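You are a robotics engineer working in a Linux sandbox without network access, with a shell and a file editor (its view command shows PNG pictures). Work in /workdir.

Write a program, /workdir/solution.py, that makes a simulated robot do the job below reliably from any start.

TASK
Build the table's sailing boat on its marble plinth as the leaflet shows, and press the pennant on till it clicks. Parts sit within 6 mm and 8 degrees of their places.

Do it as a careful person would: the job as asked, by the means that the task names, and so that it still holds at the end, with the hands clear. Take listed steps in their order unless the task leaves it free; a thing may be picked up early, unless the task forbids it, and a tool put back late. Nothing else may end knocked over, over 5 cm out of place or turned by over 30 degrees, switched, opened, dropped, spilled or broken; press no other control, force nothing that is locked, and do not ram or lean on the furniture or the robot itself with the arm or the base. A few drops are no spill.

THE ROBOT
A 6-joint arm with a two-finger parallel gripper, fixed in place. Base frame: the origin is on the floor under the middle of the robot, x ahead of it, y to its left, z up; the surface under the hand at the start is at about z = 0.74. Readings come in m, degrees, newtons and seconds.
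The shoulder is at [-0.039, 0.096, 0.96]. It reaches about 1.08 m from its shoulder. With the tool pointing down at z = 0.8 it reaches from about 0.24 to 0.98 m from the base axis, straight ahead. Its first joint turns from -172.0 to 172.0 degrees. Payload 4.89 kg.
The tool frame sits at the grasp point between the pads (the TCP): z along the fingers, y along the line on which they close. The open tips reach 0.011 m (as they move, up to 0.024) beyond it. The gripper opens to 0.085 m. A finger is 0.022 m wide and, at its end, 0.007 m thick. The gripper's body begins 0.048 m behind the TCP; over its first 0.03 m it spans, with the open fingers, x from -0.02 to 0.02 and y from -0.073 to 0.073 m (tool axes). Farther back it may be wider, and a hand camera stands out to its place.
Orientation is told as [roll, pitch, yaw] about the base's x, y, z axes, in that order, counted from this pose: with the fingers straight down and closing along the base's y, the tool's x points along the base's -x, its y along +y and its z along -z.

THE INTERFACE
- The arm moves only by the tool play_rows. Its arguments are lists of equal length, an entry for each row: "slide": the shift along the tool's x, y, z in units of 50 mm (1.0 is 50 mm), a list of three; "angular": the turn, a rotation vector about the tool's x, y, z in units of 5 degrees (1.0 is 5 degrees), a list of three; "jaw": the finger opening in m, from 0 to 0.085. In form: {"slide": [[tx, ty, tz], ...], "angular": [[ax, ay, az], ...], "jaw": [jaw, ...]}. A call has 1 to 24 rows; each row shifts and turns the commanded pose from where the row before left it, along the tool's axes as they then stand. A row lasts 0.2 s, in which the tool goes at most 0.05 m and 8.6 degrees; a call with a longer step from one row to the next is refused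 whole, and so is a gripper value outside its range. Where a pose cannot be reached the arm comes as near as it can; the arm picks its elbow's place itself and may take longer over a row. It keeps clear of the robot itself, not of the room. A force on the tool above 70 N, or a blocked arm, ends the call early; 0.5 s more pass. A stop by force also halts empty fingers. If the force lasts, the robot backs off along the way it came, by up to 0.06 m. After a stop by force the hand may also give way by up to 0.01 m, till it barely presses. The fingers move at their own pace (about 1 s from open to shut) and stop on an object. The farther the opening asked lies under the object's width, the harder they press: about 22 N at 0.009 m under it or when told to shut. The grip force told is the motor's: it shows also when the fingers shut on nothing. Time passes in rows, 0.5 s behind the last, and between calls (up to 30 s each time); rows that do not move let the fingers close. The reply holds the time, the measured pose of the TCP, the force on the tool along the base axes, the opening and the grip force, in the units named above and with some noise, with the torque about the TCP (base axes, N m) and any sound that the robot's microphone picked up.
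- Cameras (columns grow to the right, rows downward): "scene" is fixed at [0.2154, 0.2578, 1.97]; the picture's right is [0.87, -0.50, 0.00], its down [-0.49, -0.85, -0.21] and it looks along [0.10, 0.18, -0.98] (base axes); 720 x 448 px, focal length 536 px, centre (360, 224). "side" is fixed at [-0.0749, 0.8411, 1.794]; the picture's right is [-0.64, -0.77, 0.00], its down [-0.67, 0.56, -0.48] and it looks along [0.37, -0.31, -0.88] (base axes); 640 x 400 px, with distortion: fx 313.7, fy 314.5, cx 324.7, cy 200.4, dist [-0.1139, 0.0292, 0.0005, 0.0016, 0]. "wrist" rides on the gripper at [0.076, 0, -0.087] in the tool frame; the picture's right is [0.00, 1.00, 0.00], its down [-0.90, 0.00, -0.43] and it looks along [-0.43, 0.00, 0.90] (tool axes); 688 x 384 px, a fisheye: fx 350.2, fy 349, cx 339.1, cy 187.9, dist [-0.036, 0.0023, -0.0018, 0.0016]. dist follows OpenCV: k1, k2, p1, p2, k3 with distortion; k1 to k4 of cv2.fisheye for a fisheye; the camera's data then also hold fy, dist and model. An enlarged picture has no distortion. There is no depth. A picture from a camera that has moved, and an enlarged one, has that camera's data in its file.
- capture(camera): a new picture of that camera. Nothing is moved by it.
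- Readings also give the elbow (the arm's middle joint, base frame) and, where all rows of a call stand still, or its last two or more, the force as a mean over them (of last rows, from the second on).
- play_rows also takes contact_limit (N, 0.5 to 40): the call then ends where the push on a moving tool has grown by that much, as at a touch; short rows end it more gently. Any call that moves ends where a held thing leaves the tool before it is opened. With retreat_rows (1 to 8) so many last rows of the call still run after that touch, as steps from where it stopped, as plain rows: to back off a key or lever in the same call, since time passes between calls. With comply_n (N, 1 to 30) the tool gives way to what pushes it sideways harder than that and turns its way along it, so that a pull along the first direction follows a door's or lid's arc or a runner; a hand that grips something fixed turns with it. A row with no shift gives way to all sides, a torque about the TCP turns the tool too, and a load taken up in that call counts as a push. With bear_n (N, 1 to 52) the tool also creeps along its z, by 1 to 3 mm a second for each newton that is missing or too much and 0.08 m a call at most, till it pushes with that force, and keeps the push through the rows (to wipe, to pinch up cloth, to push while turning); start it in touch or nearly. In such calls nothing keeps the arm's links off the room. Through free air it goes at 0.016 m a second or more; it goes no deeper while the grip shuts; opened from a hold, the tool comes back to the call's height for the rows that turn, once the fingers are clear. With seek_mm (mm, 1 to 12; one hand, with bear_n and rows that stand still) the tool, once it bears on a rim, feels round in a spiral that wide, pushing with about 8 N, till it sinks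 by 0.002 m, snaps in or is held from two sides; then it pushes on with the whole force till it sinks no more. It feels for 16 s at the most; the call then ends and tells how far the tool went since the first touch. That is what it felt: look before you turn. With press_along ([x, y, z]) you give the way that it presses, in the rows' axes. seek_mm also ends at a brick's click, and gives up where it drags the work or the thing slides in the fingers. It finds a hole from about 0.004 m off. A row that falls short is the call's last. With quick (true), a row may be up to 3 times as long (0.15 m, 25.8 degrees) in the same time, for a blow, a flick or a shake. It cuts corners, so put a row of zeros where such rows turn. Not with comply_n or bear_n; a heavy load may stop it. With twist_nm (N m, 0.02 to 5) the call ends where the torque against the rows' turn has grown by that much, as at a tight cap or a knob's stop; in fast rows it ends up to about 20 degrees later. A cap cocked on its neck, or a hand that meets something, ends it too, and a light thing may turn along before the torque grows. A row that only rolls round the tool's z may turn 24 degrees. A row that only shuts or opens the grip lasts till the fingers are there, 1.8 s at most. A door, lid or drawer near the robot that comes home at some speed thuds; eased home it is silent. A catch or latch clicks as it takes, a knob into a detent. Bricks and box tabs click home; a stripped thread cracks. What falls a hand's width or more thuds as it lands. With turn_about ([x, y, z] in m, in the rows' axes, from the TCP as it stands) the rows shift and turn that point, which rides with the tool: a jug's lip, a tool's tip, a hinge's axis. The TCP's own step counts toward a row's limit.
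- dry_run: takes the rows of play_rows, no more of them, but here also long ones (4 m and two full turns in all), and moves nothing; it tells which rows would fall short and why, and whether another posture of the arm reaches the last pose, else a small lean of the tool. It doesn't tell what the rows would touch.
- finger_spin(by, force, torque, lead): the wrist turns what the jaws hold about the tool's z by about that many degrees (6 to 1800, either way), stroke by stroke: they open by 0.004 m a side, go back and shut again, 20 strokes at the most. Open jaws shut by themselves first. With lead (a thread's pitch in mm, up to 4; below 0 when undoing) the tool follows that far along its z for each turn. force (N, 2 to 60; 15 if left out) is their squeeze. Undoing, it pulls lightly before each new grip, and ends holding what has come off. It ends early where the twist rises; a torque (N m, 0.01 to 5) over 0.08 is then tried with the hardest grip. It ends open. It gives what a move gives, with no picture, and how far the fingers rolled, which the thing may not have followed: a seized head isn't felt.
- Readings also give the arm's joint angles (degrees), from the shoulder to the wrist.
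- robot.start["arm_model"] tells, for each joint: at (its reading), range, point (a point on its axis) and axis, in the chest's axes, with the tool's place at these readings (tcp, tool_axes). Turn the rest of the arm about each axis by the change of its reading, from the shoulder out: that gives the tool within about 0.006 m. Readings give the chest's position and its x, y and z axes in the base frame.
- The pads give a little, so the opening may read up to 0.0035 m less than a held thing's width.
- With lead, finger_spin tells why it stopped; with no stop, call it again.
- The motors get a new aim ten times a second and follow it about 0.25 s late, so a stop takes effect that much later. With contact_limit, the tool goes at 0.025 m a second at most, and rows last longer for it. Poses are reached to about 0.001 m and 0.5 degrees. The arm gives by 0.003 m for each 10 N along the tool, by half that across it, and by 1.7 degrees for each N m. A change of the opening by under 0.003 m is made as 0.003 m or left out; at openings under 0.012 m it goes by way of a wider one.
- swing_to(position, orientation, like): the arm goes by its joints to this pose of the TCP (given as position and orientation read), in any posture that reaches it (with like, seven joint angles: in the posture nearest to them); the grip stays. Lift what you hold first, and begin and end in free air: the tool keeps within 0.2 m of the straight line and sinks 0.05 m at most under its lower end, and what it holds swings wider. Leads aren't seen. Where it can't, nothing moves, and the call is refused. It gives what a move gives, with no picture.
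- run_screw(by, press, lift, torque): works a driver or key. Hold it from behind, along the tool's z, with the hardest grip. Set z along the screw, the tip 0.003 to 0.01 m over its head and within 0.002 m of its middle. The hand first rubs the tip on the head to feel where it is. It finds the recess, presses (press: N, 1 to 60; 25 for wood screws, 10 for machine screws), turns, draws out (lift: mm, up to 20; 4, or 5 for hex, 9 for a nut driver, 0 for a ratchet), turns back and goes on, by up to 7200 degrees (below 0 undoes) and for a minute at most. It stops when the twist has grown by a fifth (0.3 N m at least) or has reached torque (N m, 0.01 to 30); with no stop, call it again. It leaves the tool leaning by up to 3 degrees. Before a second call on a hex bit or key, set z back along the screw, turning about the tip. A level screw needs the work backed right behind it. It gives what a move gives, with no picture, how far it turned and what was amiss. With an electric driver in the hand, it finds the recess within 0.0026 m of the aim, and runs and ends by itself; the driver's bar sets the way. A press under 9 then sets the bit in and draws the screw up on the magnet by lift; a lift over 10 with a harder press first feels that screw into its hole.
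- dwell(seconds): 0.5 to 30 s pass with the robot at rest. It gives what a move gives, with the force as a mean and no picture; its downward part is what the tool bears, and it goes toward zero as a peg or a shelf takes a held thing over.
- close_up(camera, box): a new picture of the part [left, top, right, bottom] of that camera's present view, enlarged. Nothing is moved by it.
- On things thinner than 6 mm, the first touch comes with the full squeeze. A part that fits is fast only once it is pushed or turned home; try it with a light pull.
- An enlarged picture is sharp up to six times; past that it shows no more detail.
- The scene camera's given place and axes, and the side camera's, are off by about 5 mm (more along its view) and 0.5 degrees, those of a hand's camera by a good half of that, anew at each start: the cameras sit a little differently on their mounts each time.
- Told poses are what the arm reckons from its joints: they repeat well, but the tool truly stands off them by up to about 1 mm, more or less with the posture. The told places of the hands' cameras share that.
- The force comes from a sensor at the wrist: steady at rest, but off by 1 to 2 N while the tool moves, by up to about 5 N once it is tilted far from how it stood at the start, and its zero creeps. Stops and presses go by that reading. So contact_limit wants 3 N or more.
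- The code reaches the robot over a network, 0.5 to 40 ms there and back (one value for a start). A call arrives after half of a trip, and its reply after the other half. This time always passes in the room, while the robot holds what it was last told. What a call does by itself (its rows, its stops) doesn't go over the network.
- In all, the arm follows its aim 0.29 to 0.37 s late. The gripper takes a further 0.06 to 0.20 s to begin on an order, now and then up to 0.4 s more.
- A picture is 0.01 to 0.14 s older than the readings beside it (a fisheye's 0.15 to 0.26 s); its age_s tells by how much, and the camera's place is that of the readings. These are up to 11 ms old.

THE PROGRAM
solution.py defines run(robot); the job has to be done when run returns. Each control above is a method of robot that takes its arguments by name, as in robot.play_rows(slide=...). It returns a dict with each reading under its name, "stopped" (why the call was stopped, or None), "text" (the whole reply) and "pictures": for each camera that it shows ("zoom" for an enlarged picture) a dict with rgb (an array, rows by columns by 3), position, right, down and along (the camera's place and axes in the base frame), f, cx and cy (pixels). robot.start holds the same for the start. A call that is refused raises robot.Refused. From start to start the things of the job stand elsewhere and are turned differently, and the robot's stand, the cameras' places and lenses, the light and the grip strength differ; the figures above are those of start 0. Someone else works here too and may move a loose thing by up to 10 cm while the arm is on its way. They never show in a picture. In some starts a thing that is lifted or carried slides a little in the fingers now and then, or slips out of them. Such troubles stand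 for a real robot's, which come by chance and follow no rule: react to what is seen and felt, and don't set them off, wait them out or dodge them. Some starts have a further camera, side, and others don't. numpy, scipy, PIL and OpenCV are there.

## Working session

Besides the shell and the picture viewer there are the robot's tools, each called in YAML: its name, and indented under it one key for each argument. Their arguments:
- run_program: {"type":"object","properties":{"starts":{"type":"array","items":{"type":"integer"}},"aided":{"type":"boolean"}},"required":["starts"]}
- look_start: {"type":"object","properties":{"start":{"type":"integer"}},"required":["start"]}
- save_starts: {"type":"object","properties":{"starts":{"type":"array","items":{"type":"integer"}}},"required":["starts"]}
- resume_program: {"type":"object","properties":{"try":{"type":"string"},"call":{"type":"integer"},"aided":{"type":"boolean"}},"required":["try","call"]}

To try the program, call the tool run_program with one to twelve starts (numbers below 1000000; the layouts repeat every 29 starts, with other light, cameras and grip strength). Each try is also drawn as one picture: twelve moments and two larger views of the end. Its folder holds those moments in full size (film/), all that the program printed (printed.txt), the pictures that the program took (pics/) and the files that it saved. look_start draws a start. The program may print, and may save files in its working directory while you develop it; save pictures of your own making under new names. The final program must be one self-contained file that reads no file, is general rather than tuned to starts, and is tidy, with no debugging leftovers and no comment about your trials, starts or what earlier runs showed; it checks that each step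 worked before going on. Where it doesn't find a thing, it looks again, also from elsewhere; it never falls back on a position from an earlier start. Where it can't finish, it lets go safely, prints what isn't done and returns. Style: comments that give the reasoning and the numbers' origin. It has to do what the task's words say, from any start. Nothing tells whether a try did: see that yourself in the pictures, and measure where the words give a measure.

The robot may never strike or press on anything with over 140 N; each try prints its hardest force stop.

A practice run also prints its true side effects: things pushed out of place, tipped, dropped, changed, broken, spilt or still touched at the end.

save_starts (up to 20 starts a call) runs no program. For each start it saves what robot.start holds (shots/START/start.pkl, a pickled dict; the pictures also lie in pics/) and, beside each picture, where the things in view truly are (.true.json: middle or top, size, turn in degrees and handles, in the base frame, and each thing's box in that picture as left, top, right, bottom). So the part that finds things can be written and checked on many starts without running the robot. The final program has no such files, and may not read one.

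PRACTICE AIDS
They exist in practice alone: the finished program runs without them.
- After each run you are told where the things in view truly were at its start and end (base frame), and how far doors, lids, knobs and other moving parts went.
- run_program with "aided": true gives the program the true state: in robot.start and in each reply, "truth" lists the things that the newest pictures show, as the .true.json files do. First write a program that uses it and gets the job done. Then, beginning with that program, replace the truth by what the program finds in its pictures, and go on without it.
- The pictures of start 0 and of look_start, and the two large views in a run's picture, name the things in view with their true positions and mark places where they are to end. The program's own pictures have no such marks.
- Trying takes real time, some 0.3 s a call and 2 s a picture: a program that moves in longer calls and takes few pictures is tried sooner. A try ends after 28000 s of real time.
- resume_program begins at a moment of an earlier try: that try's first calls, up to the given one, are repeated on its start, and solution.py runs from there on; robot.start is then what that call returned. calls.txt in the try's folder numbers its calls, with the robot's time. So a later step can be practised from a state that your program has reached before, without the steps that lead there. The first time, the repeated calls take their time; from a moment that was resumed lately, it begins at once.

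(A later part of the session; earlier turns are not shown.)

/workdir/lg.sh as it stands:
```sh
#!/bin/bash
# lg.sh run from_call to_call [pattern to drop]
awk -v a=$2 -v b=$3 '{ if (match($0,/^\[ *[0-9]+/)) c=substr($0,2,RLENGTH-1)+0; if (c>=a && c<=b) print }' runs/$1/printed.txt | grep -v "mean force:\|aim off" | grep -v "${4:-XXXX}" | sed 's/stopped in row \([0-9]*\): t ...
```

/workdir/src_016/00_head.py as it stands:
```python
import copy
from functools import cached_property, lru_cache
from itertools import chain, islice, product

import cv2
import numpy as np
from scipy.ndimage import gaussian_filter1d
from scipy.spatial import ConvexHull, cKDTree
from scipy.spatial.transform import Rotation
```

```bash
cd /workdir; ./lg.sh 017_start0 41 74 | cut -c1-150; echo; ./lg.sh 017_start1 42 200 "feel\|^\[.*\] *\. [0-9]* [45] \[" | cut -c1-150
```

```text
[ 42   100]    fit#60 wheel q=0.93 d=0.09 moved [-0.16  0.44  0.53] [ 1.29  0.21 -0.21] err [0.15 0.51 0.04]
[ 42   100]    presence whee 0.48/1.0
[ 42   100]    fit#61 wheel q=0.33 d=0.64 moved [-0.1   0.85  0.78] [ 2.78 -0.03  0.5 ] err [-1.08  2.73 -0.44]
[ 42   100]    presence whee 0.41/1.0
[ 42   100]    fit#62 wheel q=0.36 d=0.64 moved [0.72 0.69 0.91] [ 2.61 -2.82 -0.28] err [-0.57  2.22  1.42]
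[ 42   100]    presence whee 0.36/1.0
[ 42   100]    fit#63 wheel q=0.33 d=0.70 moved [ 0.43 -0.23 -0.35] [-0.04  0.65 -0.65] err [-0.58 -0.41  4.2 ]
[ 42   100]    presence whee 0.37/1.0
[ 42   100]    fit#64 wheel q=0.27 d=0.69 moved [-0.4   0.38 -0.17] [0.85 0.84 0.33] err [-0.1   2.53  1.39]
[ 42   100]   presence whee 0.32/1.0
[ 42   100]   identify -> True
[ 42   100] build hull
[ 42   100]  refresh
[ 43   100]  presence plin 0.67/1.0, asse 0.69/0.6, asse 0.75/1.0, hull 0.65/1.0, cabi 0.66/1.0, life 0.00/0.0, rudd 0.54/1.0, whee 0.00/0.0
[ 43   100]  pick hull
[ 43   100]   route
[ 43   100]   route -> plinth w 0.058 tcp [-0.    0.   -3.08] z [ 0.  0. -1.] 1.0s
[ 47   109]   fit#65 hull q=0.95 d=0.03 moved [ 0.28  0.02 -0.01] [-0.04  0.14 -0.03] err [0.02 0.69 0.12]
[ 47   109]   grasp 0.058
[ 49   113]    . 8 5 [326.1 725.2 794.1] F [0.1, -0.2, 0.6] w 0.0704 
[ 50   114]    . 6 5 [325.9 725.1 782.4] F [0.6, 0.0, 0.8] w 0.0704 
[ 55   119]    feel [ 0.25 -0.28  0.26] [327.  725.2 783.5] 0.0704
[ 58   123]   feel [ 0.4  -0.27 -2.14] [327.1 725.  791.4] 0.0573
[ 60   125]   feel [ 0.24 -0.49 -2.27] [327.3 724.9 803.2] 0.0573
[ 60   125]  take_aim 0.35
[ 62   135]   . 14  [474.8 490.4 858.6] F [0.4, -0.1, -0.2] w 0.0032 heard: thud stopped in row 14: the held thing left the tool; the commanded pose i
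Trying again, as the arm stopped in row 14: the held thing left the tool; the commanded pose is now the measured one.
[ 62   135]  take_aim 0.35
Trying again, as the hull has slipped out of the fingers.
[ 63   136]  find hull
[ 66   141]   fit#66 hull q=0.44 d=0.52 moved [ 4.67  0.21 -1.03] [-0.03  0.84  0.06] err [ 3.07  3.16 -1.21]
[ 66   141]   fit#67 hull q=0.32 d=0.74 moved [-1.19  0.22  2.62] [ 0.02  0.52 -0.04] err [-8.21  7.16 -1.21]
[ 66   141]   fit#68 hull q=0.24 d=0.78 moved [-0.58  0.09 -0.  ] [-0.    0.    1.17] err [-10.92   2.46   2.  ]
[ 66   141]   presence hull 0.54/0.7, hull 0.40/0.8, hull 0.22/0.9
[ 66   141]   identify hull
[ 69   151]    fit#69 hull q=0.15 d=0.83 moved [-0.02  0.09 -0.29] [-0.22  0.41  0.19] err [ 3.22  3.44 -1.19]
[ 69   151]    presence hull 0.49/0.7
[ 69   151]    fit#70 hull q=0.19 d=0.85 moved [-2.1   0.23  3.24] [0.29 1.42 0.05] err [-15.78  14.01  -1.22]
[ 69   151]    presence hull 0.36/0.8
[ 69   151]    fit#71 hull q=0.18 d=0.89 moved [-0.47  0.55  0.  ] [ 0.04  0.01 -1.49] err [-18.04   6.78   2.  ]
[ 69   151]    presence hull 0.23/0.9
[ 69   151]    fit#72 hull q=0.13 d=0.90 moved [-0.18  1.81  0.  ] [-0.06 -0.06 -0.29] err [-12.99   2.49   2.  ]
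[ 69   151]    presence hull 0.25/0.9
[ 69   151]    fit#73 hull q=0.03 d=0.95 moved [-0.18 -0.86  1.87] [ 0.08 -1.97 -0.91] err [27.71  7.47  0.35]
[ 72   157]    presence hull 0.22/0.5
[ 72   157]    fit#74 hull q=0.25 d=0.92 moved [-2.73 -4.89  0.5 ] [12.68 -1.22 -4.56] err [-11.57  17.92  -9.3 ]
[ 72   157]    presence hull 0.41/0.8, hull 0.46/0.9
[ 72   157]    fit#75 hull q=0.80 d=0.31 moved [ -3.73 -13.14  -5.97] [-14.45  -4.8    5.62] err [-0.11  0.39 -0.17]
[ 72   157]    presence hull 0.50/0.8, hull 0.44/0.9
[ 72   157]    fit#76 hull q=0.25 d=0.94 moved [-0.01 -3.37 -3.34] [10.68  1.61  3.69] err [ 8.11 -8.98  4.58]
[ 72   157]    presence hull 0.35/0.7, hull 0.32/0.9
[ 72   157]    fit#77 hull q=0.14 d=0.94 moved [ 2.86  5.81 -6.2 ] [-2.54  2.28  1.34] err [-0.54 13.61 -7.68]
[ 72   157]    presence hull 0.34/0.7, hull -0.04/0.9
[ 72   157]    fit#78 hull q=0.16 d=0.90 moved [5.01 4.95 6.47] [-9.98  1.62  2.62] err [  3.72  24.62 -44.17]
[ 72   157]   presence hull 0.48/0.8, hull 0.16/0.7
[ 72   157]   identify -> True
[ 72   157]  refresh
[ 73   157]  presence plin 0.62/1.0, asse 0.71/1.0, asse 0.70/0.2, cabi 0.71/0.6, life 0.41/1.0, rudd 0.54/1.0, whee 0.42/1.0, hull 0.63/0.9
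[ 73   157]  pick hull
[ 73   157]   route
Trying again, as no hold brings the hull to its place.
[ 73   157]  refresh
[ 74   157]  presence plin 0.62/1.0, asse 0.70/1.0, asse 0.69/0.2, cabi 0.71/0.6, life 0.41/1.0, rudd 0.54/1.0, whee 0.42/1.0, hull 0.63/0.9
[ 74   157]  pick hull
[ 74   157]   route
Trying again, as no hold brings the hull to its place.
[ 74   157]  refresh

[ 42    92]  presence plin 0.71/0.8, asse 0.76/1.0, asse 0.75/1.0, hull 0.66/1.0, cabi 0.70/1.0, life 0.42/1.0, rudd 0.52/1.0, whee 0.00/0.0
[ 42    92]  pick hull
[ 42    92]   route
[ 42    92]   route -> plinth w 0.058 tcp [-0.    0.   -3.08] z [ 0.  0. -1.] 0.9s
[ 45   100]   fit#65 hull q=0.96 d=0.00 moved [0.65 0.03 0.32] [-0.03  0.23  0.01] err [0.55 0.02 0.37]
[ 45   100]   grasp 0.058
[ 58   117]  take_aim 0.35
[ 61   119]   fit#66 hull q=0.92 d=0.01 moved [-0.03 -0.   -0.6 ] [ 0.25  0.26 -0.04] err [ 0.42 -0.8   0.09]
[ 61   119]   fit#67 plinth q=0.58 d=0.77 moved [ 0.17 -0.38  0.4 ] [-0.    0.02  0.25] err [-1.65 -0.54  0.82]
[ 61   119]   relocate plinth
[ 61   119]    measure plinth 0.008
[ 68   136]     fit#68 plinth q=0.79 d=0.26 moved [-0.11 -0.59 -0.67] [-0.37 -0.06  0.12] err [-1.89 -0.34 -0.26]
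[ 68   136]    measure -> True
[ 68   136]  take_aim -> False
[ 68   136]  study
[ 72   144]   fit#69 hull q=0.91 d=0.30 moved [-0.06 -0.18 -0.69] [ 0.27 -0.28 -0.02] err [ 0.27  0.2  -0.26]
[ 72   144]  study -> True
[ 72   144]  take_aim 0.44999999999999996
[ 76   155]   fit#70 hull q=0.93 d=0.00 moved [0.21 0.13 0.35] [-0.33  0.19 -0.02] err [ 0.14 -0.56 -0.06]
[ 76   155]   fit#71 plinth q=0.67 d=0.60 moved [ 0.55  0.34 -0.17] [-0.    0.01 -0.39] err [-1.26 -0.49 -0.42]
[ 76   155]  take_aim -> True
[ 76   155]  lower
[ 82   165]  lower -> True
[ 82   165]  release
[ 84   168]   measure hull
[ 91   180]    fit#72 hull q=0.74 d=0.25 moved [-0.33  1.27  0.34] [-1.16  0.28  0.24] err [-0.4   0.   -0.03]
[ 91   180]    fit#73 hull q=0.24 d=0.75 moved [ 0.16 -1.31 -0.33] [-0.35  0.16  0.34] err [-1.7  -2.02  4.25]
[ 91   180]    fit#74 hull q=0.23 d=0.77 moved [ 0.81 -4.26 -0.63] [-0.02  0.12  0.43] err [-3.29 -4.5   8.89]
[ 91   180]    fit#75 hull q=0.21 d=0.86 moved [-0.27 -2.24  0.35] [-0.38 -0.05  0.1 ] err [-2.66 -2.42 -5.09]
[ 91   180]    fit#76 hull q=0.01 d=0.98 moved [ 0.49 -0.61  0.1 ] [ 0.   -0.01 -0.99] err [-0.89 -1.74 15.7 ]
[ 91   180]   measure -> True
[ 91   180] DONE hull [-0.33  1.27  0.34] [-1.16  0.28  0.24] cpu 35 pics 23
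[ 91   180] build cabin
[ 91   180]  refresh
[ 92   180]  presence asse 0.65/0.8, asse 0.76/1.0, asse 0.74/1.0, cabi 0.70/1.0, life 0.42/1.0, rudd 0.62/1.0, whee 0.00/0.0
[ 92   180]  pick cabin
[ 92   180]   route
[ 92   180]   route -> hull w 0.036 tcp [-23.     0.    27.61] z [ 0.  0. -1.] 0.0s
[ 95   185]   fit#77 cabin q=0.94 d=0.09 moved [-0.2   0.33  0.05] [-0.05 -0.07  0.02] err [-0.95  0.04  0.46]
[ 95   185]   grasp 0.036
[108   202]  take_aim 0.35
[109   206]   . 22  [660.3 408.1 866.2] F [0.6, -0.7, -0.2] w 0.0 heard: thud stopped in row 16: the held thing left the tool; the commanded pose is n
Trying again, as the cabin has slipped out of the fingers.
[109   206]  find cabin
[112   211]   identify cabin
[115   218]    fit#78 cabin q=0.83 d=0.15 moved [-0.4   2.04  0.34] [-0.09  0.18  6.25] err [ 0.08 -0.65  0.45]
[115   218]    presence cabi 0.65/1.0
[115   218]    fit#79 cabin q=0.72 d=0.26 moved [0.17 2.94 0.46] [-0.07 -0.38  6.19] err [ 0.06 -0.62  0.35]
[115   218]    presence cabi 0.65/1.0
[115   218]    fit#80 cabin q=0.73 d=0.25 moved [-0.34 -2.07 -0.33] [-0.08 -0.18 -6.25] err [ 0.08 -0.64  0.45]
[115   218]    presence cabi 0.65/1.0
[115   218]    fit#81 cabin q=0.67 d=0.35 moved [ 0.05 -2.94 -0.48] [ 0.04  0.29 -6.22] err [ 0.07 -0.64  0.41]
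[115   218]    presence cabi 0.65/1.0
[115   218]    fit#82 cabin q=0.11 d=0.88 moved [ 1.15 -0.02 -1.94] [ 0.18  3.21 -0.09] err [ 1.81 -2.05  8.02]
[115   218]   presence cabi 0.56/1.0
[115   218]   identify -> True
[115   218]  refresh
[116   218]  presence asse 0.65/1.0, asse 0.76/1.0, asse 0.76/0.5, life 0.42/1.0, rudd 0.62/1.0, whee 0.55/1.0, cabi 0.00/0.0
[116   218]  pick cabin
[116   218]   route
[116   218]   route -> hull w 0.036 tcp [-23.     0.    27.61] z [ 0.  0. -1.] 0.0s
[119   221]   fit#83 cabin q=0.95 d=0.07 moved [ 0.15 -0.24  0.22] [-0.03 -0.06  0.01] err [-0.2  -0.68  0.65]
[119   221]   grasp 0.036
[132   238]  take_aim 0.35
[135   243]   fit#84 cabin q=0.89 d=0.09 moved [-0.23 -0.33 -0.11] [ 0.13  0.02 -0.22] err [ 0.52 -0.72  0.19]
[135   243]   fit#85 hull q=0.74 d=0.19 moved [ 0.33 -0.16  0.14] [-0.    0.01  0.06] err [-0.28 -0.35  0.11]
[135   243]  take_aim -> True
[135   243]  lower
[140   251]  lower -> True
[140   251]  release
[142   255]   measure cabin
[145   258]    fit#86 cabin q=0.83 d=0.33 moved [-0.35  0.12  0.32] [0.05 0.1  0.09] err [-0.39 -0.13  0.47]
[145   258]    fit#87 cabin q=0.83 d=0.33 moved [-0.34  0.1  -4.67] [0.04 0.08 0.09] err [-0.39 -0.14  0.48]
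[145   258]    fit#88 cabin q=0.13 d=0.85 moved [-0.29 -0.1  -2.21] [-0.34 -0.52 -0.13] err [-0.47 -0.15  7.69]
[145   258]    fit#89 cabin q=0.83 d=0.32 moved [-0.37  0.14  5.3 ] [0.05 0.11 0.1 ] err [-0.39 -0.12  0.46]
[145   258]    fit#90 cabin q=0.10 d=0.89 moved [-0.32 -0.02 -0.05] [-0.19 -0.36 -0.09] err [-0.45 -0.12 15.92]
[145   258]   measure -> True
[145   258] DONE cabin [-0.35  0.12  0.32] [0.05 0.1  0.09] cpu 39 pics 31
[145   258] build lifebuoy
[145   258]  refresh
[146   258]  presence asse 0.65/0.4, asse 0.76/1.0, asse 0.72/0.6, life 0.42/1.0, rudd 0.61/1.0, whee 0.55/1.0
[146   258]  pick lifebuoy
[146   258]   route
[146   258]   route -> hull w 0.036 tcp [ 1.04 -3.86 25.91] z [-0.  0. -1.] 1.1s
[149   267]   fit#91 lifebuoy q=0.95 d=0.03 moved [ 0.06 -1.08  0.82] [ 0.61 -0.6  -0.02] err [-1.33  0.88  1.35]
[149   267]   grasp 0.036
[162   284]  take_aim 0.35
[165   290]   fit#92 lifebuoy q=0.89 d=0.11 moved [ 0.55 -0.94  0.53] [-0.47  0.04 -0.32] err [-1.17  1.23  1.32]
[165   290]   fit#93 hull q=0.87 d=0.01 moved [-0.29  0.19 -0.39] [ 0.   -0.   -0.14] err [-0.35 -0.01 -0.29]
[165   290]  take_aim -> True
[165   290]  lower
[171   301]  lower -> True
[171   301]  release
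[173   305]   measure lifebuoy
[176   307]    fit#94 lifebuoy q=0.49 d=0.59 moved [-0.32 -0.56 -1.12] [ 0.87  1.94 -1.88] err [ 0.47 -0.3  -2.2 ]
[176   307]    fit#95 lifebuoy q=0.11 d=0.86 moved [ 0.01 -0.12 -1.38] [ 0.13 -0.36  0.74] err [ 0.74 -0.75  2.54]
[176   307]    fit#96 lifebuoy q=0.04 d=0.94 moved [ 0.1  -0.12 -0.84] [0.17 0.09 0.04] err [ 0.64 -0.85  8.08]
[176   307]    fit#97 lifebuoy q=0.47 d=0.60 moved [-0.6   0.15  2.85] [ 1.19  1.57 -1.8 ] err [ 1.18 -0.58 -3.23]
[176   307]    fit#98 lifebuoy q=0.05 d=0.92 moved [-0.35 -0.22 -0.38] [ 0.26 -0.4  -0.54] err [ 0.92 -0.42 14.54]
[176   307]   measure -> True
[176   307] DONE lifebuoy [-0.32 -0.56 -1.12] [ 0.87  1.94 -1.88] cpu 42 pics 35
[176   307] build wheel
[176   307]  refresh
[177   307]  presence asse 0.67/0.3, asse 0.76/1.0, asse 0.73/0.6, rudd 0.60/1.0, whee 0.41/0.1
[177   307]  pick wheel
[177   307]   route
[177   307]   route -> None w 0.032299999999999995 tcp [-23.99   0.    23.5 ] z [ 1. -0.  0.] 2.6s
[181   319]   fit#99 wheel q=0.87 d=0.10 moved [-0.41 -0.18  0.96] [-0.01  0.99  0.02] err [1.15 0.83 0.26]
[181   319]   grasp 0.032299999999999995
[191   332]  take_aim 0.35
[192   337]   . 22  [311.9 379.3 800.9] F [0.4, 0.5, 0.8] w 0.0 stopped in row 22: the held thing left the tool; the commanded pose is now the measure
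Trying again, as the wheel has slipped out of the fingers.
[192   337]  find wheel
[195   342]   identify wheel
[198   347]    fit#100 wheel q=0.93 d=0.10 moved [0.31 0.37 0.89] [ 0.78 -0.96  1.1 ] err [-1.03 -0.89 -0.56]
[198   347]    presence whee 0.58/1.0
[198   347]    fit#101 wheel q=0.31 d=0.75 moved [ 0.29 -0.09  0.6 ] [ 0.66 -3.33 -0.98] err [-2.97 -0.78  2.17]
[198   347]    presence whee 0.46/1.0
[198   347]    fit#102 wheel q=0.14 d=0.87 moved [-0.02  0.29  0.1 ] [-2.19  0.18 -0.05] err [-2.05 -0.83 -2.09]
[198   347]    presence whee 0.39/1.0
[198   347]    fit#103 wheel q=0.42 d=0.66 moved [-0.2   1.06  0.97] [4.79 0.15 0.43] err [-0.13 -0.26 -2.48]
[198   347]    presence whee 0.49/1.0
[198   347]    fit#104 wheel q=0.21 d=0.75 moved [ 0.02 -0.04 -0.89] [-0.71 -0.69 -0.05] err [-0.11 -0.64 -0.61]
[198   347]   presence whee 0.33/1.0
[198   347]   identify -> True
[198   347]  refresh
[199   347]  presence asse 0.62/0.9, asse 0.76/1.0, asse 0.76/1.0, rudd 0.62/1.0, whee 0.00/0.0
[199   347]  pick wheel
[199   347]   route
Trying again, as no hold brings the wheel to its place.
[199   347]  refresh
[200   347]  presence asse 0.62/0.9, asse 0.76/1.0, asse 0.76/1.0, rudd 0.61/1.0, whee 0.00/0.0
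[200   347]  pick wheel
[200   347]   route
Trying again, as no hold brings the wheel to its place.
[200   347]  refresh
```

View /workdir/runs/017_start0/film.png

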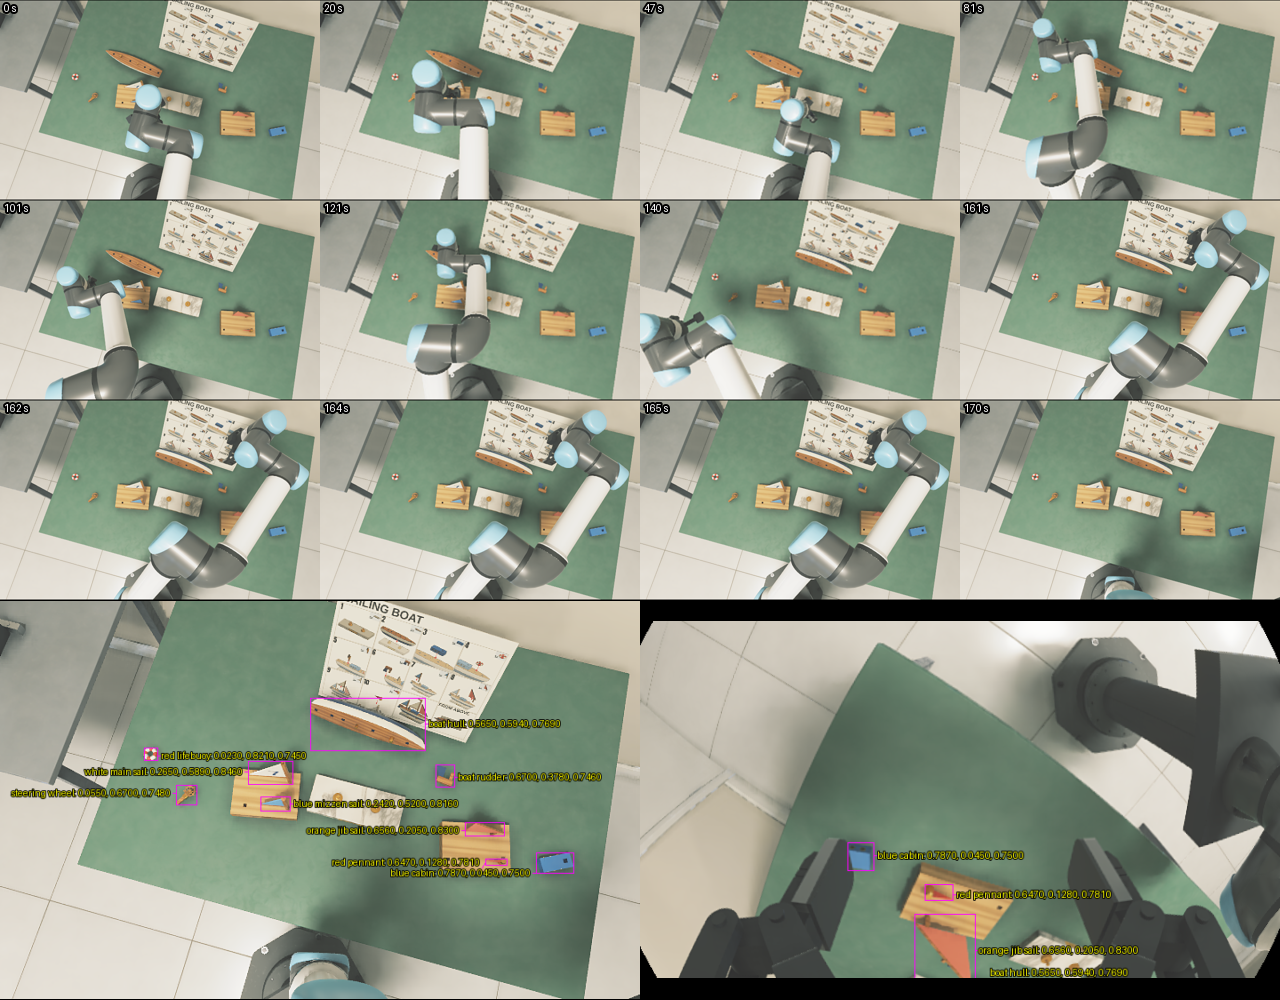

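```bash
cd /workdir; wc -l src/*.py dev/*.py; cat src/00_head.py src/10_geometry.py src/20_shapes.py
```

```text
    11 src/00_head.py
    83 src/10_geometry.py
   140 src/20_shapes.py
   106 src/25_parts.py
    24 src/30_hand.py
    89 src/32_arm_model.py
   310 src/40_fit.py
   174 src/45_search.py
   123 src/50_room.py
   132 src/55_arm.py
   117 src/60_world.py
   222 src/65_holds.py
   195 src/70_eyes.py
   244 src/75_scout.py
   286 src/80_builder.py
    19 dev/b2.py
    23 dev/b3.py
    19 dev/b4.py
    71 dev/bundle.py
     5 dev/ed.py
   259 dev/exp1.py
    30 dev/exp2.py
    94 dev/hooks.py
    19 dev/lib.py
    30 dev/meas.py
    58 dev/params.py
    19 dev/rests.py
     7 dev/show.py
    26 dev/t1.py
    17 dev/t2.py
    24 dev/t3.py
    42 dev/t4.py
    36 dev/t5.py
    30 dev/t6.py
    26 dev/t7.py
   100 dev/x0.py
  3210 total
import copy
from collections import namedtuple
from functools import cached_property, lru_cache
from itertools import chain, islice, product

import cv2
import numpy as np
from scipy.ndimage import gaussian_filter1d
from scipy.spatial import ConvexHull, cKDTree
from scipy.spatial.transform import Rotation

# --------------------------------------------------------------------------- geometry
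# Poses are 4 x 4 matrices, lengths are metres, and angles are degrees.

UP = np.array([0.0, 0.0, 1.0])


def pose(position=(0, 0, 0), rotation=None):
    result = np.eye(4)
    result[:3, 3] = position
    if rotation is not None:
        result[:3, :3] = rotation
    return result


def turn(axis, degrees):
    """A pure rotation about "x", "y", "z" or a unit vector."""
    if isinstance(axis, str):
        axis = np.eye(3)["xyz".index(axis)]
    return pose(rotation=cv2.Rodrigues(np.radians(degrees) * np.asarray(axis, float))[0])


def nudge(step):
    """The pose for six numbers: a shift and a rotation vector in radians."""
    return pose(step[:3], cv2.Rodrigues(np.array(step[3:6], float))[0])


def as_step(transform):
    """The inverse of nudge."""
    return np.r_[transform[:3, 3], Rotation.from_matrix(transform[:3, :3]).as_rotvec()]


def inverse(transform):
    back = transform[:3, :3].T
    return pose(-back @ transform[:3, 3], back)


def apply(transform, points):
    return np.asarray(points, float) @ transform[:3, :3].T + transform[:3, 3]


def shifted(transform, shift):
    """The same pose, moved along the base axes."""
    return pose(transform[:3, 3] + shift, transform[:3, :3])


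def unit(vectors):
    vectors = np.asarray(vectors, float)
    return vectors / np.maximum(np.linalg.norm(vectors, axis=-1, keepdims=True), 1e-12)


def angle_between(first, second):
    return float(np.degrees(np.arccos(np.clip(unit(first) @ unit(second), -1, 1))))


def tipping(start, end):
    """The least rotation that takes one direction to another."""
    axis = np.cross(start, end)
    return turn(unit(axis) if np.linalg.norm(axis) > 1e-9 else "x", angle_between(start, end))


def difference(first, second):
    """The distance and the angle between two poses."""
    cosine = (np.trace(first[:3, :3].T @ second[:3, :3]) - 1) / 2
    return (float(np.linalg.norm(first[:3, 3] - second[:3, 3])),
            float(np.degrees(np.arccos(np.clip(cosine, -1, 1)))))


def between(first, second, share):
    """The pose that lies the given share of the straight way from one pose to another."""
    swing = as_step(inverse(first) @ second)[3:] * share
    return pose(first[:3, 3] * (1 - share) + second[:3, 3] * share,
                first[:3, :3] @ cv2.Rodrigues(swing)[0])


def heading(transform):
    return float(np.degrees(np.arctan2(transform[1, 0], transform[0, 0])))


def levelled(transform):
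    """The upright pose with the same place and heading."""
    return pose(transform[:3, 3]) @ turn("z", heading(transform))


# --------------------------------------------------------------------------- shapes
# Every thing is a union of painted convex solids, given by their corners in millimetres.

# The paints' median colours in pictures that are balanced so that the cloth has its colour.
PAINTS = {
    "table": (112, 150, 118), "wood": (181, 148, 94), "pine": (199, 177, 112),
    "brass": (174, 143, 76), "hole": (57, 62, 57), "blue": (102, 160, 185),
    "navy": (84, 115, 125), "red": (175, 103, 80), "orange": (180, 115, 84),
    "white": (238, 249, 214), "marble": (213, 223, 187), "hand": (44, 50, 46),
}
PAINT = {name: index for index, name in enumerate(PAINTS)}


def box(x, y, z):
    return np.array([(a, b, c) for a in x for b in y for c in z], float)


def rounded_box(x, y, z, radius):
    """A box whose edges are rounded, with three facets to the quarter circle."""
    core = box(*[(low + radius, high - radius) for low, high in (x, y, z)])
    side, slant = radius, radius * np.sqrt(0.5)
    bumps = np.array([(side, 0, 0), (0, side, 0), (0, 0, side), (slant, slant, 0),
                      (slant, 0, slant), (0, slant, slant)])
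    outward = np.sign(core - core.mean(0))
    return (core[:, None] + outward[:, None] * bumps).reshape(-1, 3)


def lathe(profile, x=0.0, sides=20):
    """An upright round solid at the given x, from (z, radius) pairs."""
    angles = np.arange(sides) * 2 * np.pi / sides
    return np.array([(x + r * np.cos(a), r * np.sin(a), z) for z, r in profile for a in angles])


def rod(start, end, radius, sides=12):
    start, end = np.array(start, float), np.array(end, float)
    along = unit(end - start)
    first = unit(np.cross(along, (0.3, 1.0, 0.0) if abs(along[1]) < 0.9 else (1.0, 0.0, 0.0)))
    angles = np.arange(sides)[:, None] * 2 * np.pi / sides
    ring = radius * (np.cos(angles) * first + np.sin(angles) * np.cross(along, first))
    return np.vstack([start + ring, end + ring])


def plate(outline, thickness):
    """A flat piece in the boat's middle plane, from (x, z) corners."""
    return np.array([(x, y, z) for x, z in outline for y in (-thickness / 2, thickness / 2)])


def ring_pieces(radius, tube, count, sides=12):
    """A torus round z, as convex pieces."""
    around = np.arange(sides) * 2 * np.pi / sides
    reach, height = radius + tube * np.cos(around), tube * np.sin(around)
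    cuts = [np.c_[reach * np.cos(a), reach * np.sin(a), height]
            for a in np.arange(count + 1) * 2 * np.pi / count]
    return [np.vstack(pair) for pair in zip(cuts, cuts[1:])]


def square_hole(x, y, z, width):
    """The mouth of a hole, as a dark patch that stands a hair above the surface."""
    return box((x - width / 2, x + width / 2), (y - width / 2, y + width / 2), (z + 0.01, z + 0.04))


class Shape:
    """Painted convex solids, with what is needed to cast rays and to draw outlines."""

    def __init__(self, solids):
        corners, planes, edges, self.first_plane = [], [], [], []
        corner_count = plane_count = 0
        for number, (points, _) in enumerate(solids):
            hull = ConvexHull(points / 1000)
            _, kept, face = np.unique(np.round(hull.equations, 5) + 0.0, axis=0,
                                      return_index=True, return_inverse=True)
            face = face.ravel() + plane_count
            for one, triangle in enumerate(hull.simplices):
                for opposite, other in enumerate(hull.neighbors[one]):
                    if face[one] < face[other]:
                        ends = np.delete(triangle, opposite) + corner_count
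                        edges.append((*ends, face[one], face[other], number))
            self.first_plane.append(plane_count)
            corners.append(hull.points)
            planes.append(hull.equations[kept])
            corner_count += len(points)
            plane_count += len(kept)
        self.solids = corners
        self.first_corner = np.cumsum([0] + [len(points) for points in corners[:-1]])
        self.corners = np.vstack(corners)
        self.planes = np.vstack(planes)
        self.edges = np.array(edges)
        self.paints = np.array([PAINT[paint] for _, paint in solids])
        self.low, self.high = self.corners.min(0), self.corners.max(0)
        self.middle = (self.low + self.high) / 2
        self.radius = float(np.linalg.norm(self.corners - self.middle, axis=1).max())

    def cast(self, origin, rays):
        """For unit rays in the shape's frame: how far each goes, and which solid it meets."""
        reach, solid = np.full(len(rays), np.inf), np.zeros(len(rays), int)
        to_middle = self.middle - origin
        near = np.flatnonzero(to_middle @ to_middle - (rays @ to_middle) ** 2 < self.radius ** 2)
        gap = -(self.planes[:, :3] @ origin + self.planes[:, 3])
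        for begin in range(0, len(near), 2000):
            chosen = near[begin:begin + 2000]
            slope = rays[chosen] @ self.planes[:, :3].T
            slope[slope == 0] = 1e-12
            meets = gap / slope
            enter = np.maximum.reduceat(np.where(slope < 0, meets, -np.inf), self.first_plane, 1)
            leave = np.minimum.reduceat(np.where(slope > 0, meets, np.inf), self.first_plane, 1)
            enter[(enter >= leave) | (enter < 0)] = np.inf
            reach[chosen], solid[chosen] = enter.min(1), enter.argmin(1)
        return reach, solid

    def rim(self, eye):
        """The edges that bound each solid as seen from a point in the shape's frame."""
        facing = self.planes[:, :3] @ eye + self.planes[:, 3] > 0
        return self.edges[facing[self.edges[:, 2]] != facing[self.edges[:, 3]]]

    def resting(self, down):
        """The pose on z = 0 in which the given direction of the shape points down."""
        rotation = tipping(down, -UP)
        x, y, _ = apply(rotation, self.middle)
        return shifted(rotation, (-x, -y, -apply(rotation, self.corners)[:, 2].min()))

    @cached_property
    def cloud(self):
        """Points on the outside, about 3 mm apart (more on large things), for clearances."""
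        return self.surface(max(0.003, self.radius / 35))

    @cached_property
    def fine_cloud(self):
        return self.surface(max(0.001, self.radius / 130))

    def surface(self, spacing):
        found = []
        for points in self.solids:
            for a, b, c in points[ConvexHull(points).simplices]:
                steps = int(np.linalg.norm([b - a, c - a, c - b], axis=1).max() / spacing) + 1
                i, j = np.triu_indices(steps + 1)
                found.append(a + np.outer(i, b - a) / steps + np.outer(j - i, c - a) / steps)
        found = np.vstack(found)
        return found[np.unique(np.round(found / spacing), axis=0, return_index=True)[1]]
```

```bash
cd /workdir; cat src/25_parts.py src/30_hand.py src/32_arm_model.py
```

```text
# --------------------------------------------------------------------------- the kit
# All sizes were measured in close-ups of the hand's camera. A part's frame has x toward the bow
# and z up; its origin lies on the axis of its tenon or hole, at the level that it is seated on.

TABLE = 0.74
HOLE = 8.6                # square holes; the 8 mm tenons have chamfers of 0.9 mm
TENON = 22.0              # how deep a tenon goes in
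DECK_HOLES = {"rudder": -145, "mizzen": -100, "wheel": -68, "main sail": 16, "jib": 112}
SPARE_X = {"sail block": -50, "fittings block": -71}      # each block has one empty hole
DECK_HALF_WIDTHS = (20.0, 22.6, 24.7, 26.45, 27.75, 28.6, 29.0, 29.05, 28.8, 28.2, 27.05, 25.2,
                    22.5, 18.95, 14.4, 8.8, 2.0)          # every 20 mm from stern to bow


def tenon(top):
    return np.vstack([box((-4, 4), (-4, 4), (top, 1.5 - TENON)),
                      box((-3.1, 3.1), (-3.1, 3.1), (-TENON,))]), "wood"


def plinth_solids():
    solids = [(rounded_box((-120, 120), (-50, 50), (0, 20), 1.5), "marble"),
              (box((-35, 35), (-50.4, -50), (3, 17)), "brass")]         # the name plate
    for x, radius in ((-50, 5.5), (50, 4.0)):       # the thick peg is the one toward the stern
        solids += [(lathe([(20, 13), (30, 13)], x), "brass"),
                   (lathe([(30, radius), (43, radius), (46, radius - 1.85)], x), "brass")]
    return solids


def hull_solids():
    def waterline(z, length, width):
        return np.array([(x * length, side * half * width, z) for side in (-1, 1)
                         for x, half in zip(range(-160, 161, 20), DECK_HALF_WIDTHS)])
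    lines = [waterline(0, 1, 1), waterline(-0.3, 1, 1), waterline(-26.4, 0.93, 0.94),
             waterline(-46, 0.75, 0.63)]
    solids = [(np.vstack(lines[k:k + 2]), paint) for k, paint in enumerate(("wood", "white", "navy"))]
    solids += [(square_hole(x, 0, 0, HOLE), "hole") for x in DECK_HOLES.values()]
    return solids + [(lathe([(0, 4), (8.5, 4), (12, 2.3)], -28), "brass"),      # the cabin's peg
                     (lathe([(0, 6), (12.5, 6), (16, 4)], 70), "brass")]        # the bollard


def wheel_solids():
    hub = np.array([-8.0, 0.0, 23.5])
    solids = [tenon(0), (rounded_box((-6, 6), (-6, 6), (0, 27.4), 0.9), "brass")]
    solids += [(piece[:, [2, 0, 1]] + hub, "wood") for piece in ring_pieces(12.55, 1.83, 16, 8)]
    for angle in np.arange(4) * np.pi / 4:
        spoke = 17 * np.array([0, np.cos(angle), np.sin(angle)])
        solids.append((rod(hub - spoke, hub + spoke, 1.13, 6), "wood"))
    return solids


def mast_solids(foot, top, boom, tack, clew, head, paint):
    """A round mast on a square tenon, with a boom (x, z, radius) and a triangular sail."""
    boom_end, boom_z, boom_radius = boom
    return [tenon(foot), (lathe([(foot, 5.47), (top, 5.47)]), "wood"),
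            (rod((-4.5, 0, boom_z), (boom_end, 0, boom_z), boom_radius), "wood"),
            (plate([(-5.2, tack), (clew, tack), (-5.2, head)], 2.5), paint)]


def block_solids(spare_x):
    return [(box((-85, 85), (-60, 60), (0, 30)), "pine"), (square_hole(spare_x, -35, 30, HOLE), "hole")]


SOLIDS = {
    "plinth": plinth_solids(),
    "hull": hull_solids(),
    "cabin": [(box((-62, 16), (-18, 18), (0, 20)), "blue")]
    + [(square_hole(x, 0, z, 10.3), "hole") for x, z in ((0, 20), (0, -0.05), (-44, -0.05))],
    "lifebuoy": [(piece + (0, 0, 5.3), "white" if k // 3 % 2 else "red")
                 for k, piece in enumerate(ring_pieces(12.75, 5.3, 24, 14))],
    "wheel": wheel_solids(),
    "rudder": [tenon(-0.4), (rounded_box((-34, 8), (-6, 6), (-0.4, 15), 1.4), "wood"),
               (plate([(-20, -0.4), (-34, -0.4), (-45.9, -28), (-20, -28)], 4.2), "navy")],
    "mizzen": mast_solids(22.8, 115.0, (-63.9, 34.0, 2.9), 37.3, -60.4, 110.3, "blue"),
    "jib": [tenon(28), (rod((20.5, 0, 24.3), (-78.2, 0, 141.7), 2.07), "wood"),
            (plate([(18.6, 24.4), (-73.8, 28.1), (-77.9, 140.5)], 2.4), "orange")],
    "main sail": mast_solids(41.1, 165.0, (-99.9, 50.1, 2.9), 53.4, -96.6, 160.7, "white")
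    + [(lathe([(165, 3.2), (176.3, 3.2), (178, 2.1)]), "brass")],
    "pennant": [(lathe([(0, 7.5), (18.7, 7.5), (22, 5.45)]), "brass"),
                (plate([(-7, 3.2), (-7, 19.6), (-41, 11.85)], 2.0), "red")],
    **{block: block_solids(x) for block, x in SPARE_X.items()},
    "leaflet": [(np.vstack([box((-210, 210), (-97, 50), (0,)), box((-210, 210), (53,), (265,)),
                            box((-130, 130), (97,), (0,))]), "white")],
}
SHAPES = {name: Shape(solids) for name, solids in SOLIDS.items()}

def both_sides(x, y, z):
    return [(x, y, z), (x, -y, z)]


# The ways in which a thing can lie, as its direction that then points down: the faces of its
# convex hull that have the centre of mass over them. The most usual one comes first.
BOTTOM, TOP = (0, 0, -1), (0, 0, 1)
DOWN_SIDES = {
    "hull": [BOTTOM, *both_sides(0.02, 0.91, -0.41), *both_sides(0.03, 1, -0.07)],
    "cabin": [BOTTOM, TOP, *both_sides(0, 1, 0)],
    "wheel": [(1, 0, 0), (-0.985, 0, -0.17), *both_sides(0.66, 0.75, 0),
              *both_sides(0.14, 0.96, -0.25)],
    "rudder": [*both_sides(0, 1, 0), (0.25, 0, -0.97), TOP, (0.98, 0, -0.18)],
    "mizzen": both_sides(-0.04, 1, 0),
    "jib": both_sides(-0.027, 1, 0),
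    "main sail": both_sides(-0.026, 1, 0),
    "pennant": [BOTTOM, TOP, *both_sides(-0.156, 0.988, 0)],
}
RESTS = {name: [shape.resting(side) for side in DOWN_SIDES.get(name, [BOTTOM])]
         for name, shape in SHAPES.items()}


def finger_reach(jaw):
    """How far the tips stand beyond the TCP. They swing on links, from 0.011 m when open to
    0.024 m when shut, and an arc of radius 0.057 m passes through these two figures."""
    sine = jaw / 2 / 0.057 - 0.096
    return 0.024 - 0.057 * (1 - np.sqrt(1 - sine ** 2))


@lru_cache(maxsize=None)
def hand_shape(jaw_mm):
    """The hand as its camera sees it, a little too large, to mask what it hides."""
    half, tip = jaw_mm / 2, finger_reach(jaw_mm / 1000) * 1000
    solids = [box((-39, 39), (-40, 40), (-140, -62))]
    for side in (-1, 1):
        flip = (1, side, 1)
        solids.append(box((-12.5, 12.5), (half - 0.5, half + 9), (tip - 40, tip + 1.5)) * flip)
        solids.append(np.vstack([box((-15, 15), (half + 4, half + 14), (tip - 20,)),
                                 box((-16, 16), (half - 2, half + 32), (tip - 58, tip - 40))]) * flip)
        solids.append(np.vstack([box((-21, 21), (half - 2, half + 14), (tip - 46, tip - 34)),
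                                 box((-21, 21), (4, 22), (-85, -70))]) * flip)
        solids.append(np.vstack([box((-15, 15), (half + 15, half + 33), (tip - 58, tip - 42)),
                                 box((-15, 15), (30, 70), (-100, -80))]) * flip)
    return Shape([(points, "hand") for points in solids])


# The arm's sizes, from the axes and points in robot.start["arm_model"].
SHOULDER = np.array([0.06, 0.0, 0.96])
UPPER_ARM, FOREARM, WRIST_OUT, WRIST_ON, WRIST_TO_TCP = 0.425, 0.392, 0.134, 0.1, 0.2421
# The hand's camera in the tool frame, as the task gives it; the columns are right, down, along.
CAMERA = pose((0.076, 0, -0.087)) @ turn("y", -25.5) @ turn("z", 90)
LINK_RADII = np.array([0.085, 0.07, 0.075, 0.055, 0.06, 0.06, 0.044])     # read off pictures
LINK_BALLS = (3, 10, 3, 12, 5, 4, 7)
# The joints' ranges with a reserve. The elbow and the wrist also keep away from their stretched
# postures, in which a short row would need a long swing. The first two joints are limited by
# the robot's body behind the shoulder, whose extent was mapped with dry_run.
JOINT_LOW = np.array([-88, -30, 14, -50, 25, -171])
JOINT_HIGH = np.array([118, 105, 155, 255, 146, 171])


def joints_for(tool):
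    """The six joint angles for a pose of the TCP, in the elbow-up posture; None if out of reach."""
    along = tool[:3, 2]
    wrist = tool[:3, 3] - WRIST_TO_TCP * along - SHOULDER
    out = np.hypot(wrist[0], wrist[1])
    if out < WRIST_OUT + 0.05:
        return None
    base = np.arctan2(wrist[1], wrist[0]) - np.arcsin(WRIST_OUT / out)
    ahead = np.array([np.cos(base), np.sin(base), 0.0])
    sideways = np.arcsin(np.clip(along[0] * ahead[1] - along[1] * ahead[0], -1, 1))
    pitch = np.arctan2(-along @ ahead, -along[2])
    reach = wrist @ ahead - WRIST_ON * np.cos(pitch)
    rise = wrist[2] + WRIST_ON * np.sin(pitch)
    cosine = (reach ** 2 + rise ** 2 - UPPER_ARM ** 2 - FOREARM ** 2) / (2 * UPPER_ARM * FOREARM)
    if abs(cosine) > 1:
        return None
    elbow = np.arccos(cosine)
    lift = np.arctan2(reach, rise) - np.arctan2(FOREARM * np.sin(elbow), UPPER_ARM + FOREARM * cosine)
    rest = np.sin(pitch) * UP - np.cos(pitch) * ahead
    roll = np.arctan2(-tool[:3, 1] @ rest, tool[:3, 0] @ rest)
    joints = np.degrees([base, lift, elbow, lift + elbow - pitch, np.pi / 2 + sideways, roll])
    if joints[0] > 108 + 3.6 * joints[1]:     # turned left and leaning back, the arm meets the body
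        return None
    return joints if np.all((joints >= JOINT_LOW) & (joints <= JOINT_HIGH)) else None


def posture(joints):
    """The pose of the TCP, and the corners of the arm's middle line from shoulder to hand."""
    base, lift, elbow, bend, swivel, roll = np.radians(joints)
    ahead = np.array([np.cos(base), np.sin(base), 0.0])
    left = np.array([-ahead[1], ahead[0], 0.0])
    pitch = lift + elbow - bend
    onward = np.cos(pitch) * ahead - np.sin(pitch) * UP
    down = -np.cos(pitch) * UP - np.sin(pitch) * ahead
    along = down * np.sin(swivel) + left * np.cos(swivel)
    across = left * np.sin(swivel) - down * np.cos(swivel)
    axes = np.array([np.sin(roll) * across - np.cos(roll) * onward,
                     np.cos(roll) * across + np.sin(roll) * onward, along]).T
    knee = SHOULDER + UPPER_ARM * (np.sin(lift) * ahead + np.cos(lift) * UP)
    cuff = knee + FOREARM * (np.sin(lift + elbow) * ahead + np.cos(lift + elbow) * UP)
    wrist = cuff + WRIST_OUT * left + WRIST_ON * onward
    out = WRIST_OUT * left
    line = np.array([SHOULDER, SHOULDER + out, knee + out, knee, cuff, cuff + out, wrist,
                     wrist + 0.135 * along])
    return pose(wrist + WRIST_TO_TCP * along, axes), line


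def arm_balls(line):
    """The arm as balls along its middle line: their middles and radii, from shoulder to hand."""
    link = np.repeat(np.arange(len(LINK_BALLS)), LINK_BALLS)
    share = np.concatenate([np.linspace(0, 1, count) for count in LINK_BALLS])[:, None]
    return line[link] * (1 - share) + line[link + 1] * share, LINK_RADII[link]


BOX_DOUBT = np.array([0, 0, 0, 1, 2, 2, 3, 3, 3]) / 1000      # only the fingers' ends are known exactly


@lru_cache(maxsize=None)
def hand_boxes(jaw_mm):
    """Boxes round the hand in the tool frame: their middles and half sizes, for the side y > 0."""
    half, tip = jaw_mm / 2, finger_reach(jaw_mm / 1000) * 1000
    spans = np.array([
        [(-11, 11), (half, half + 7.5), (tip - 38, tip)],           # the pad
        [(-8, 8), (half, half + 11), (tip - 38, tip - 7)],          # its backing, in two steps
        [(-8, 8), (half, half + 16), (tip - 38, tip - 15)],
        [(-14, 14), (half, half + 24), (tip - 52, tip - 28)],       # the knuckles
        [(-20, 20), (min(half, half / 2 + 6), half + 31), (tip - 72, tip - 38)],
        [(-20, 20), (-64, 64), (-102, -48)],                        # the palm and the links
        [(60, 104), (-17, 17), (-122, -77)],                        # the camera
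        [(30, 75), (-8, 8), (-146, -100)],                          # its bracket
        [(-58, -30), (-18, 18), (-137, -83)],                       # the box at the back
    ], float) / 1000
    return spans.mean(2), np.ptp(spans, axis=2) / 2
```

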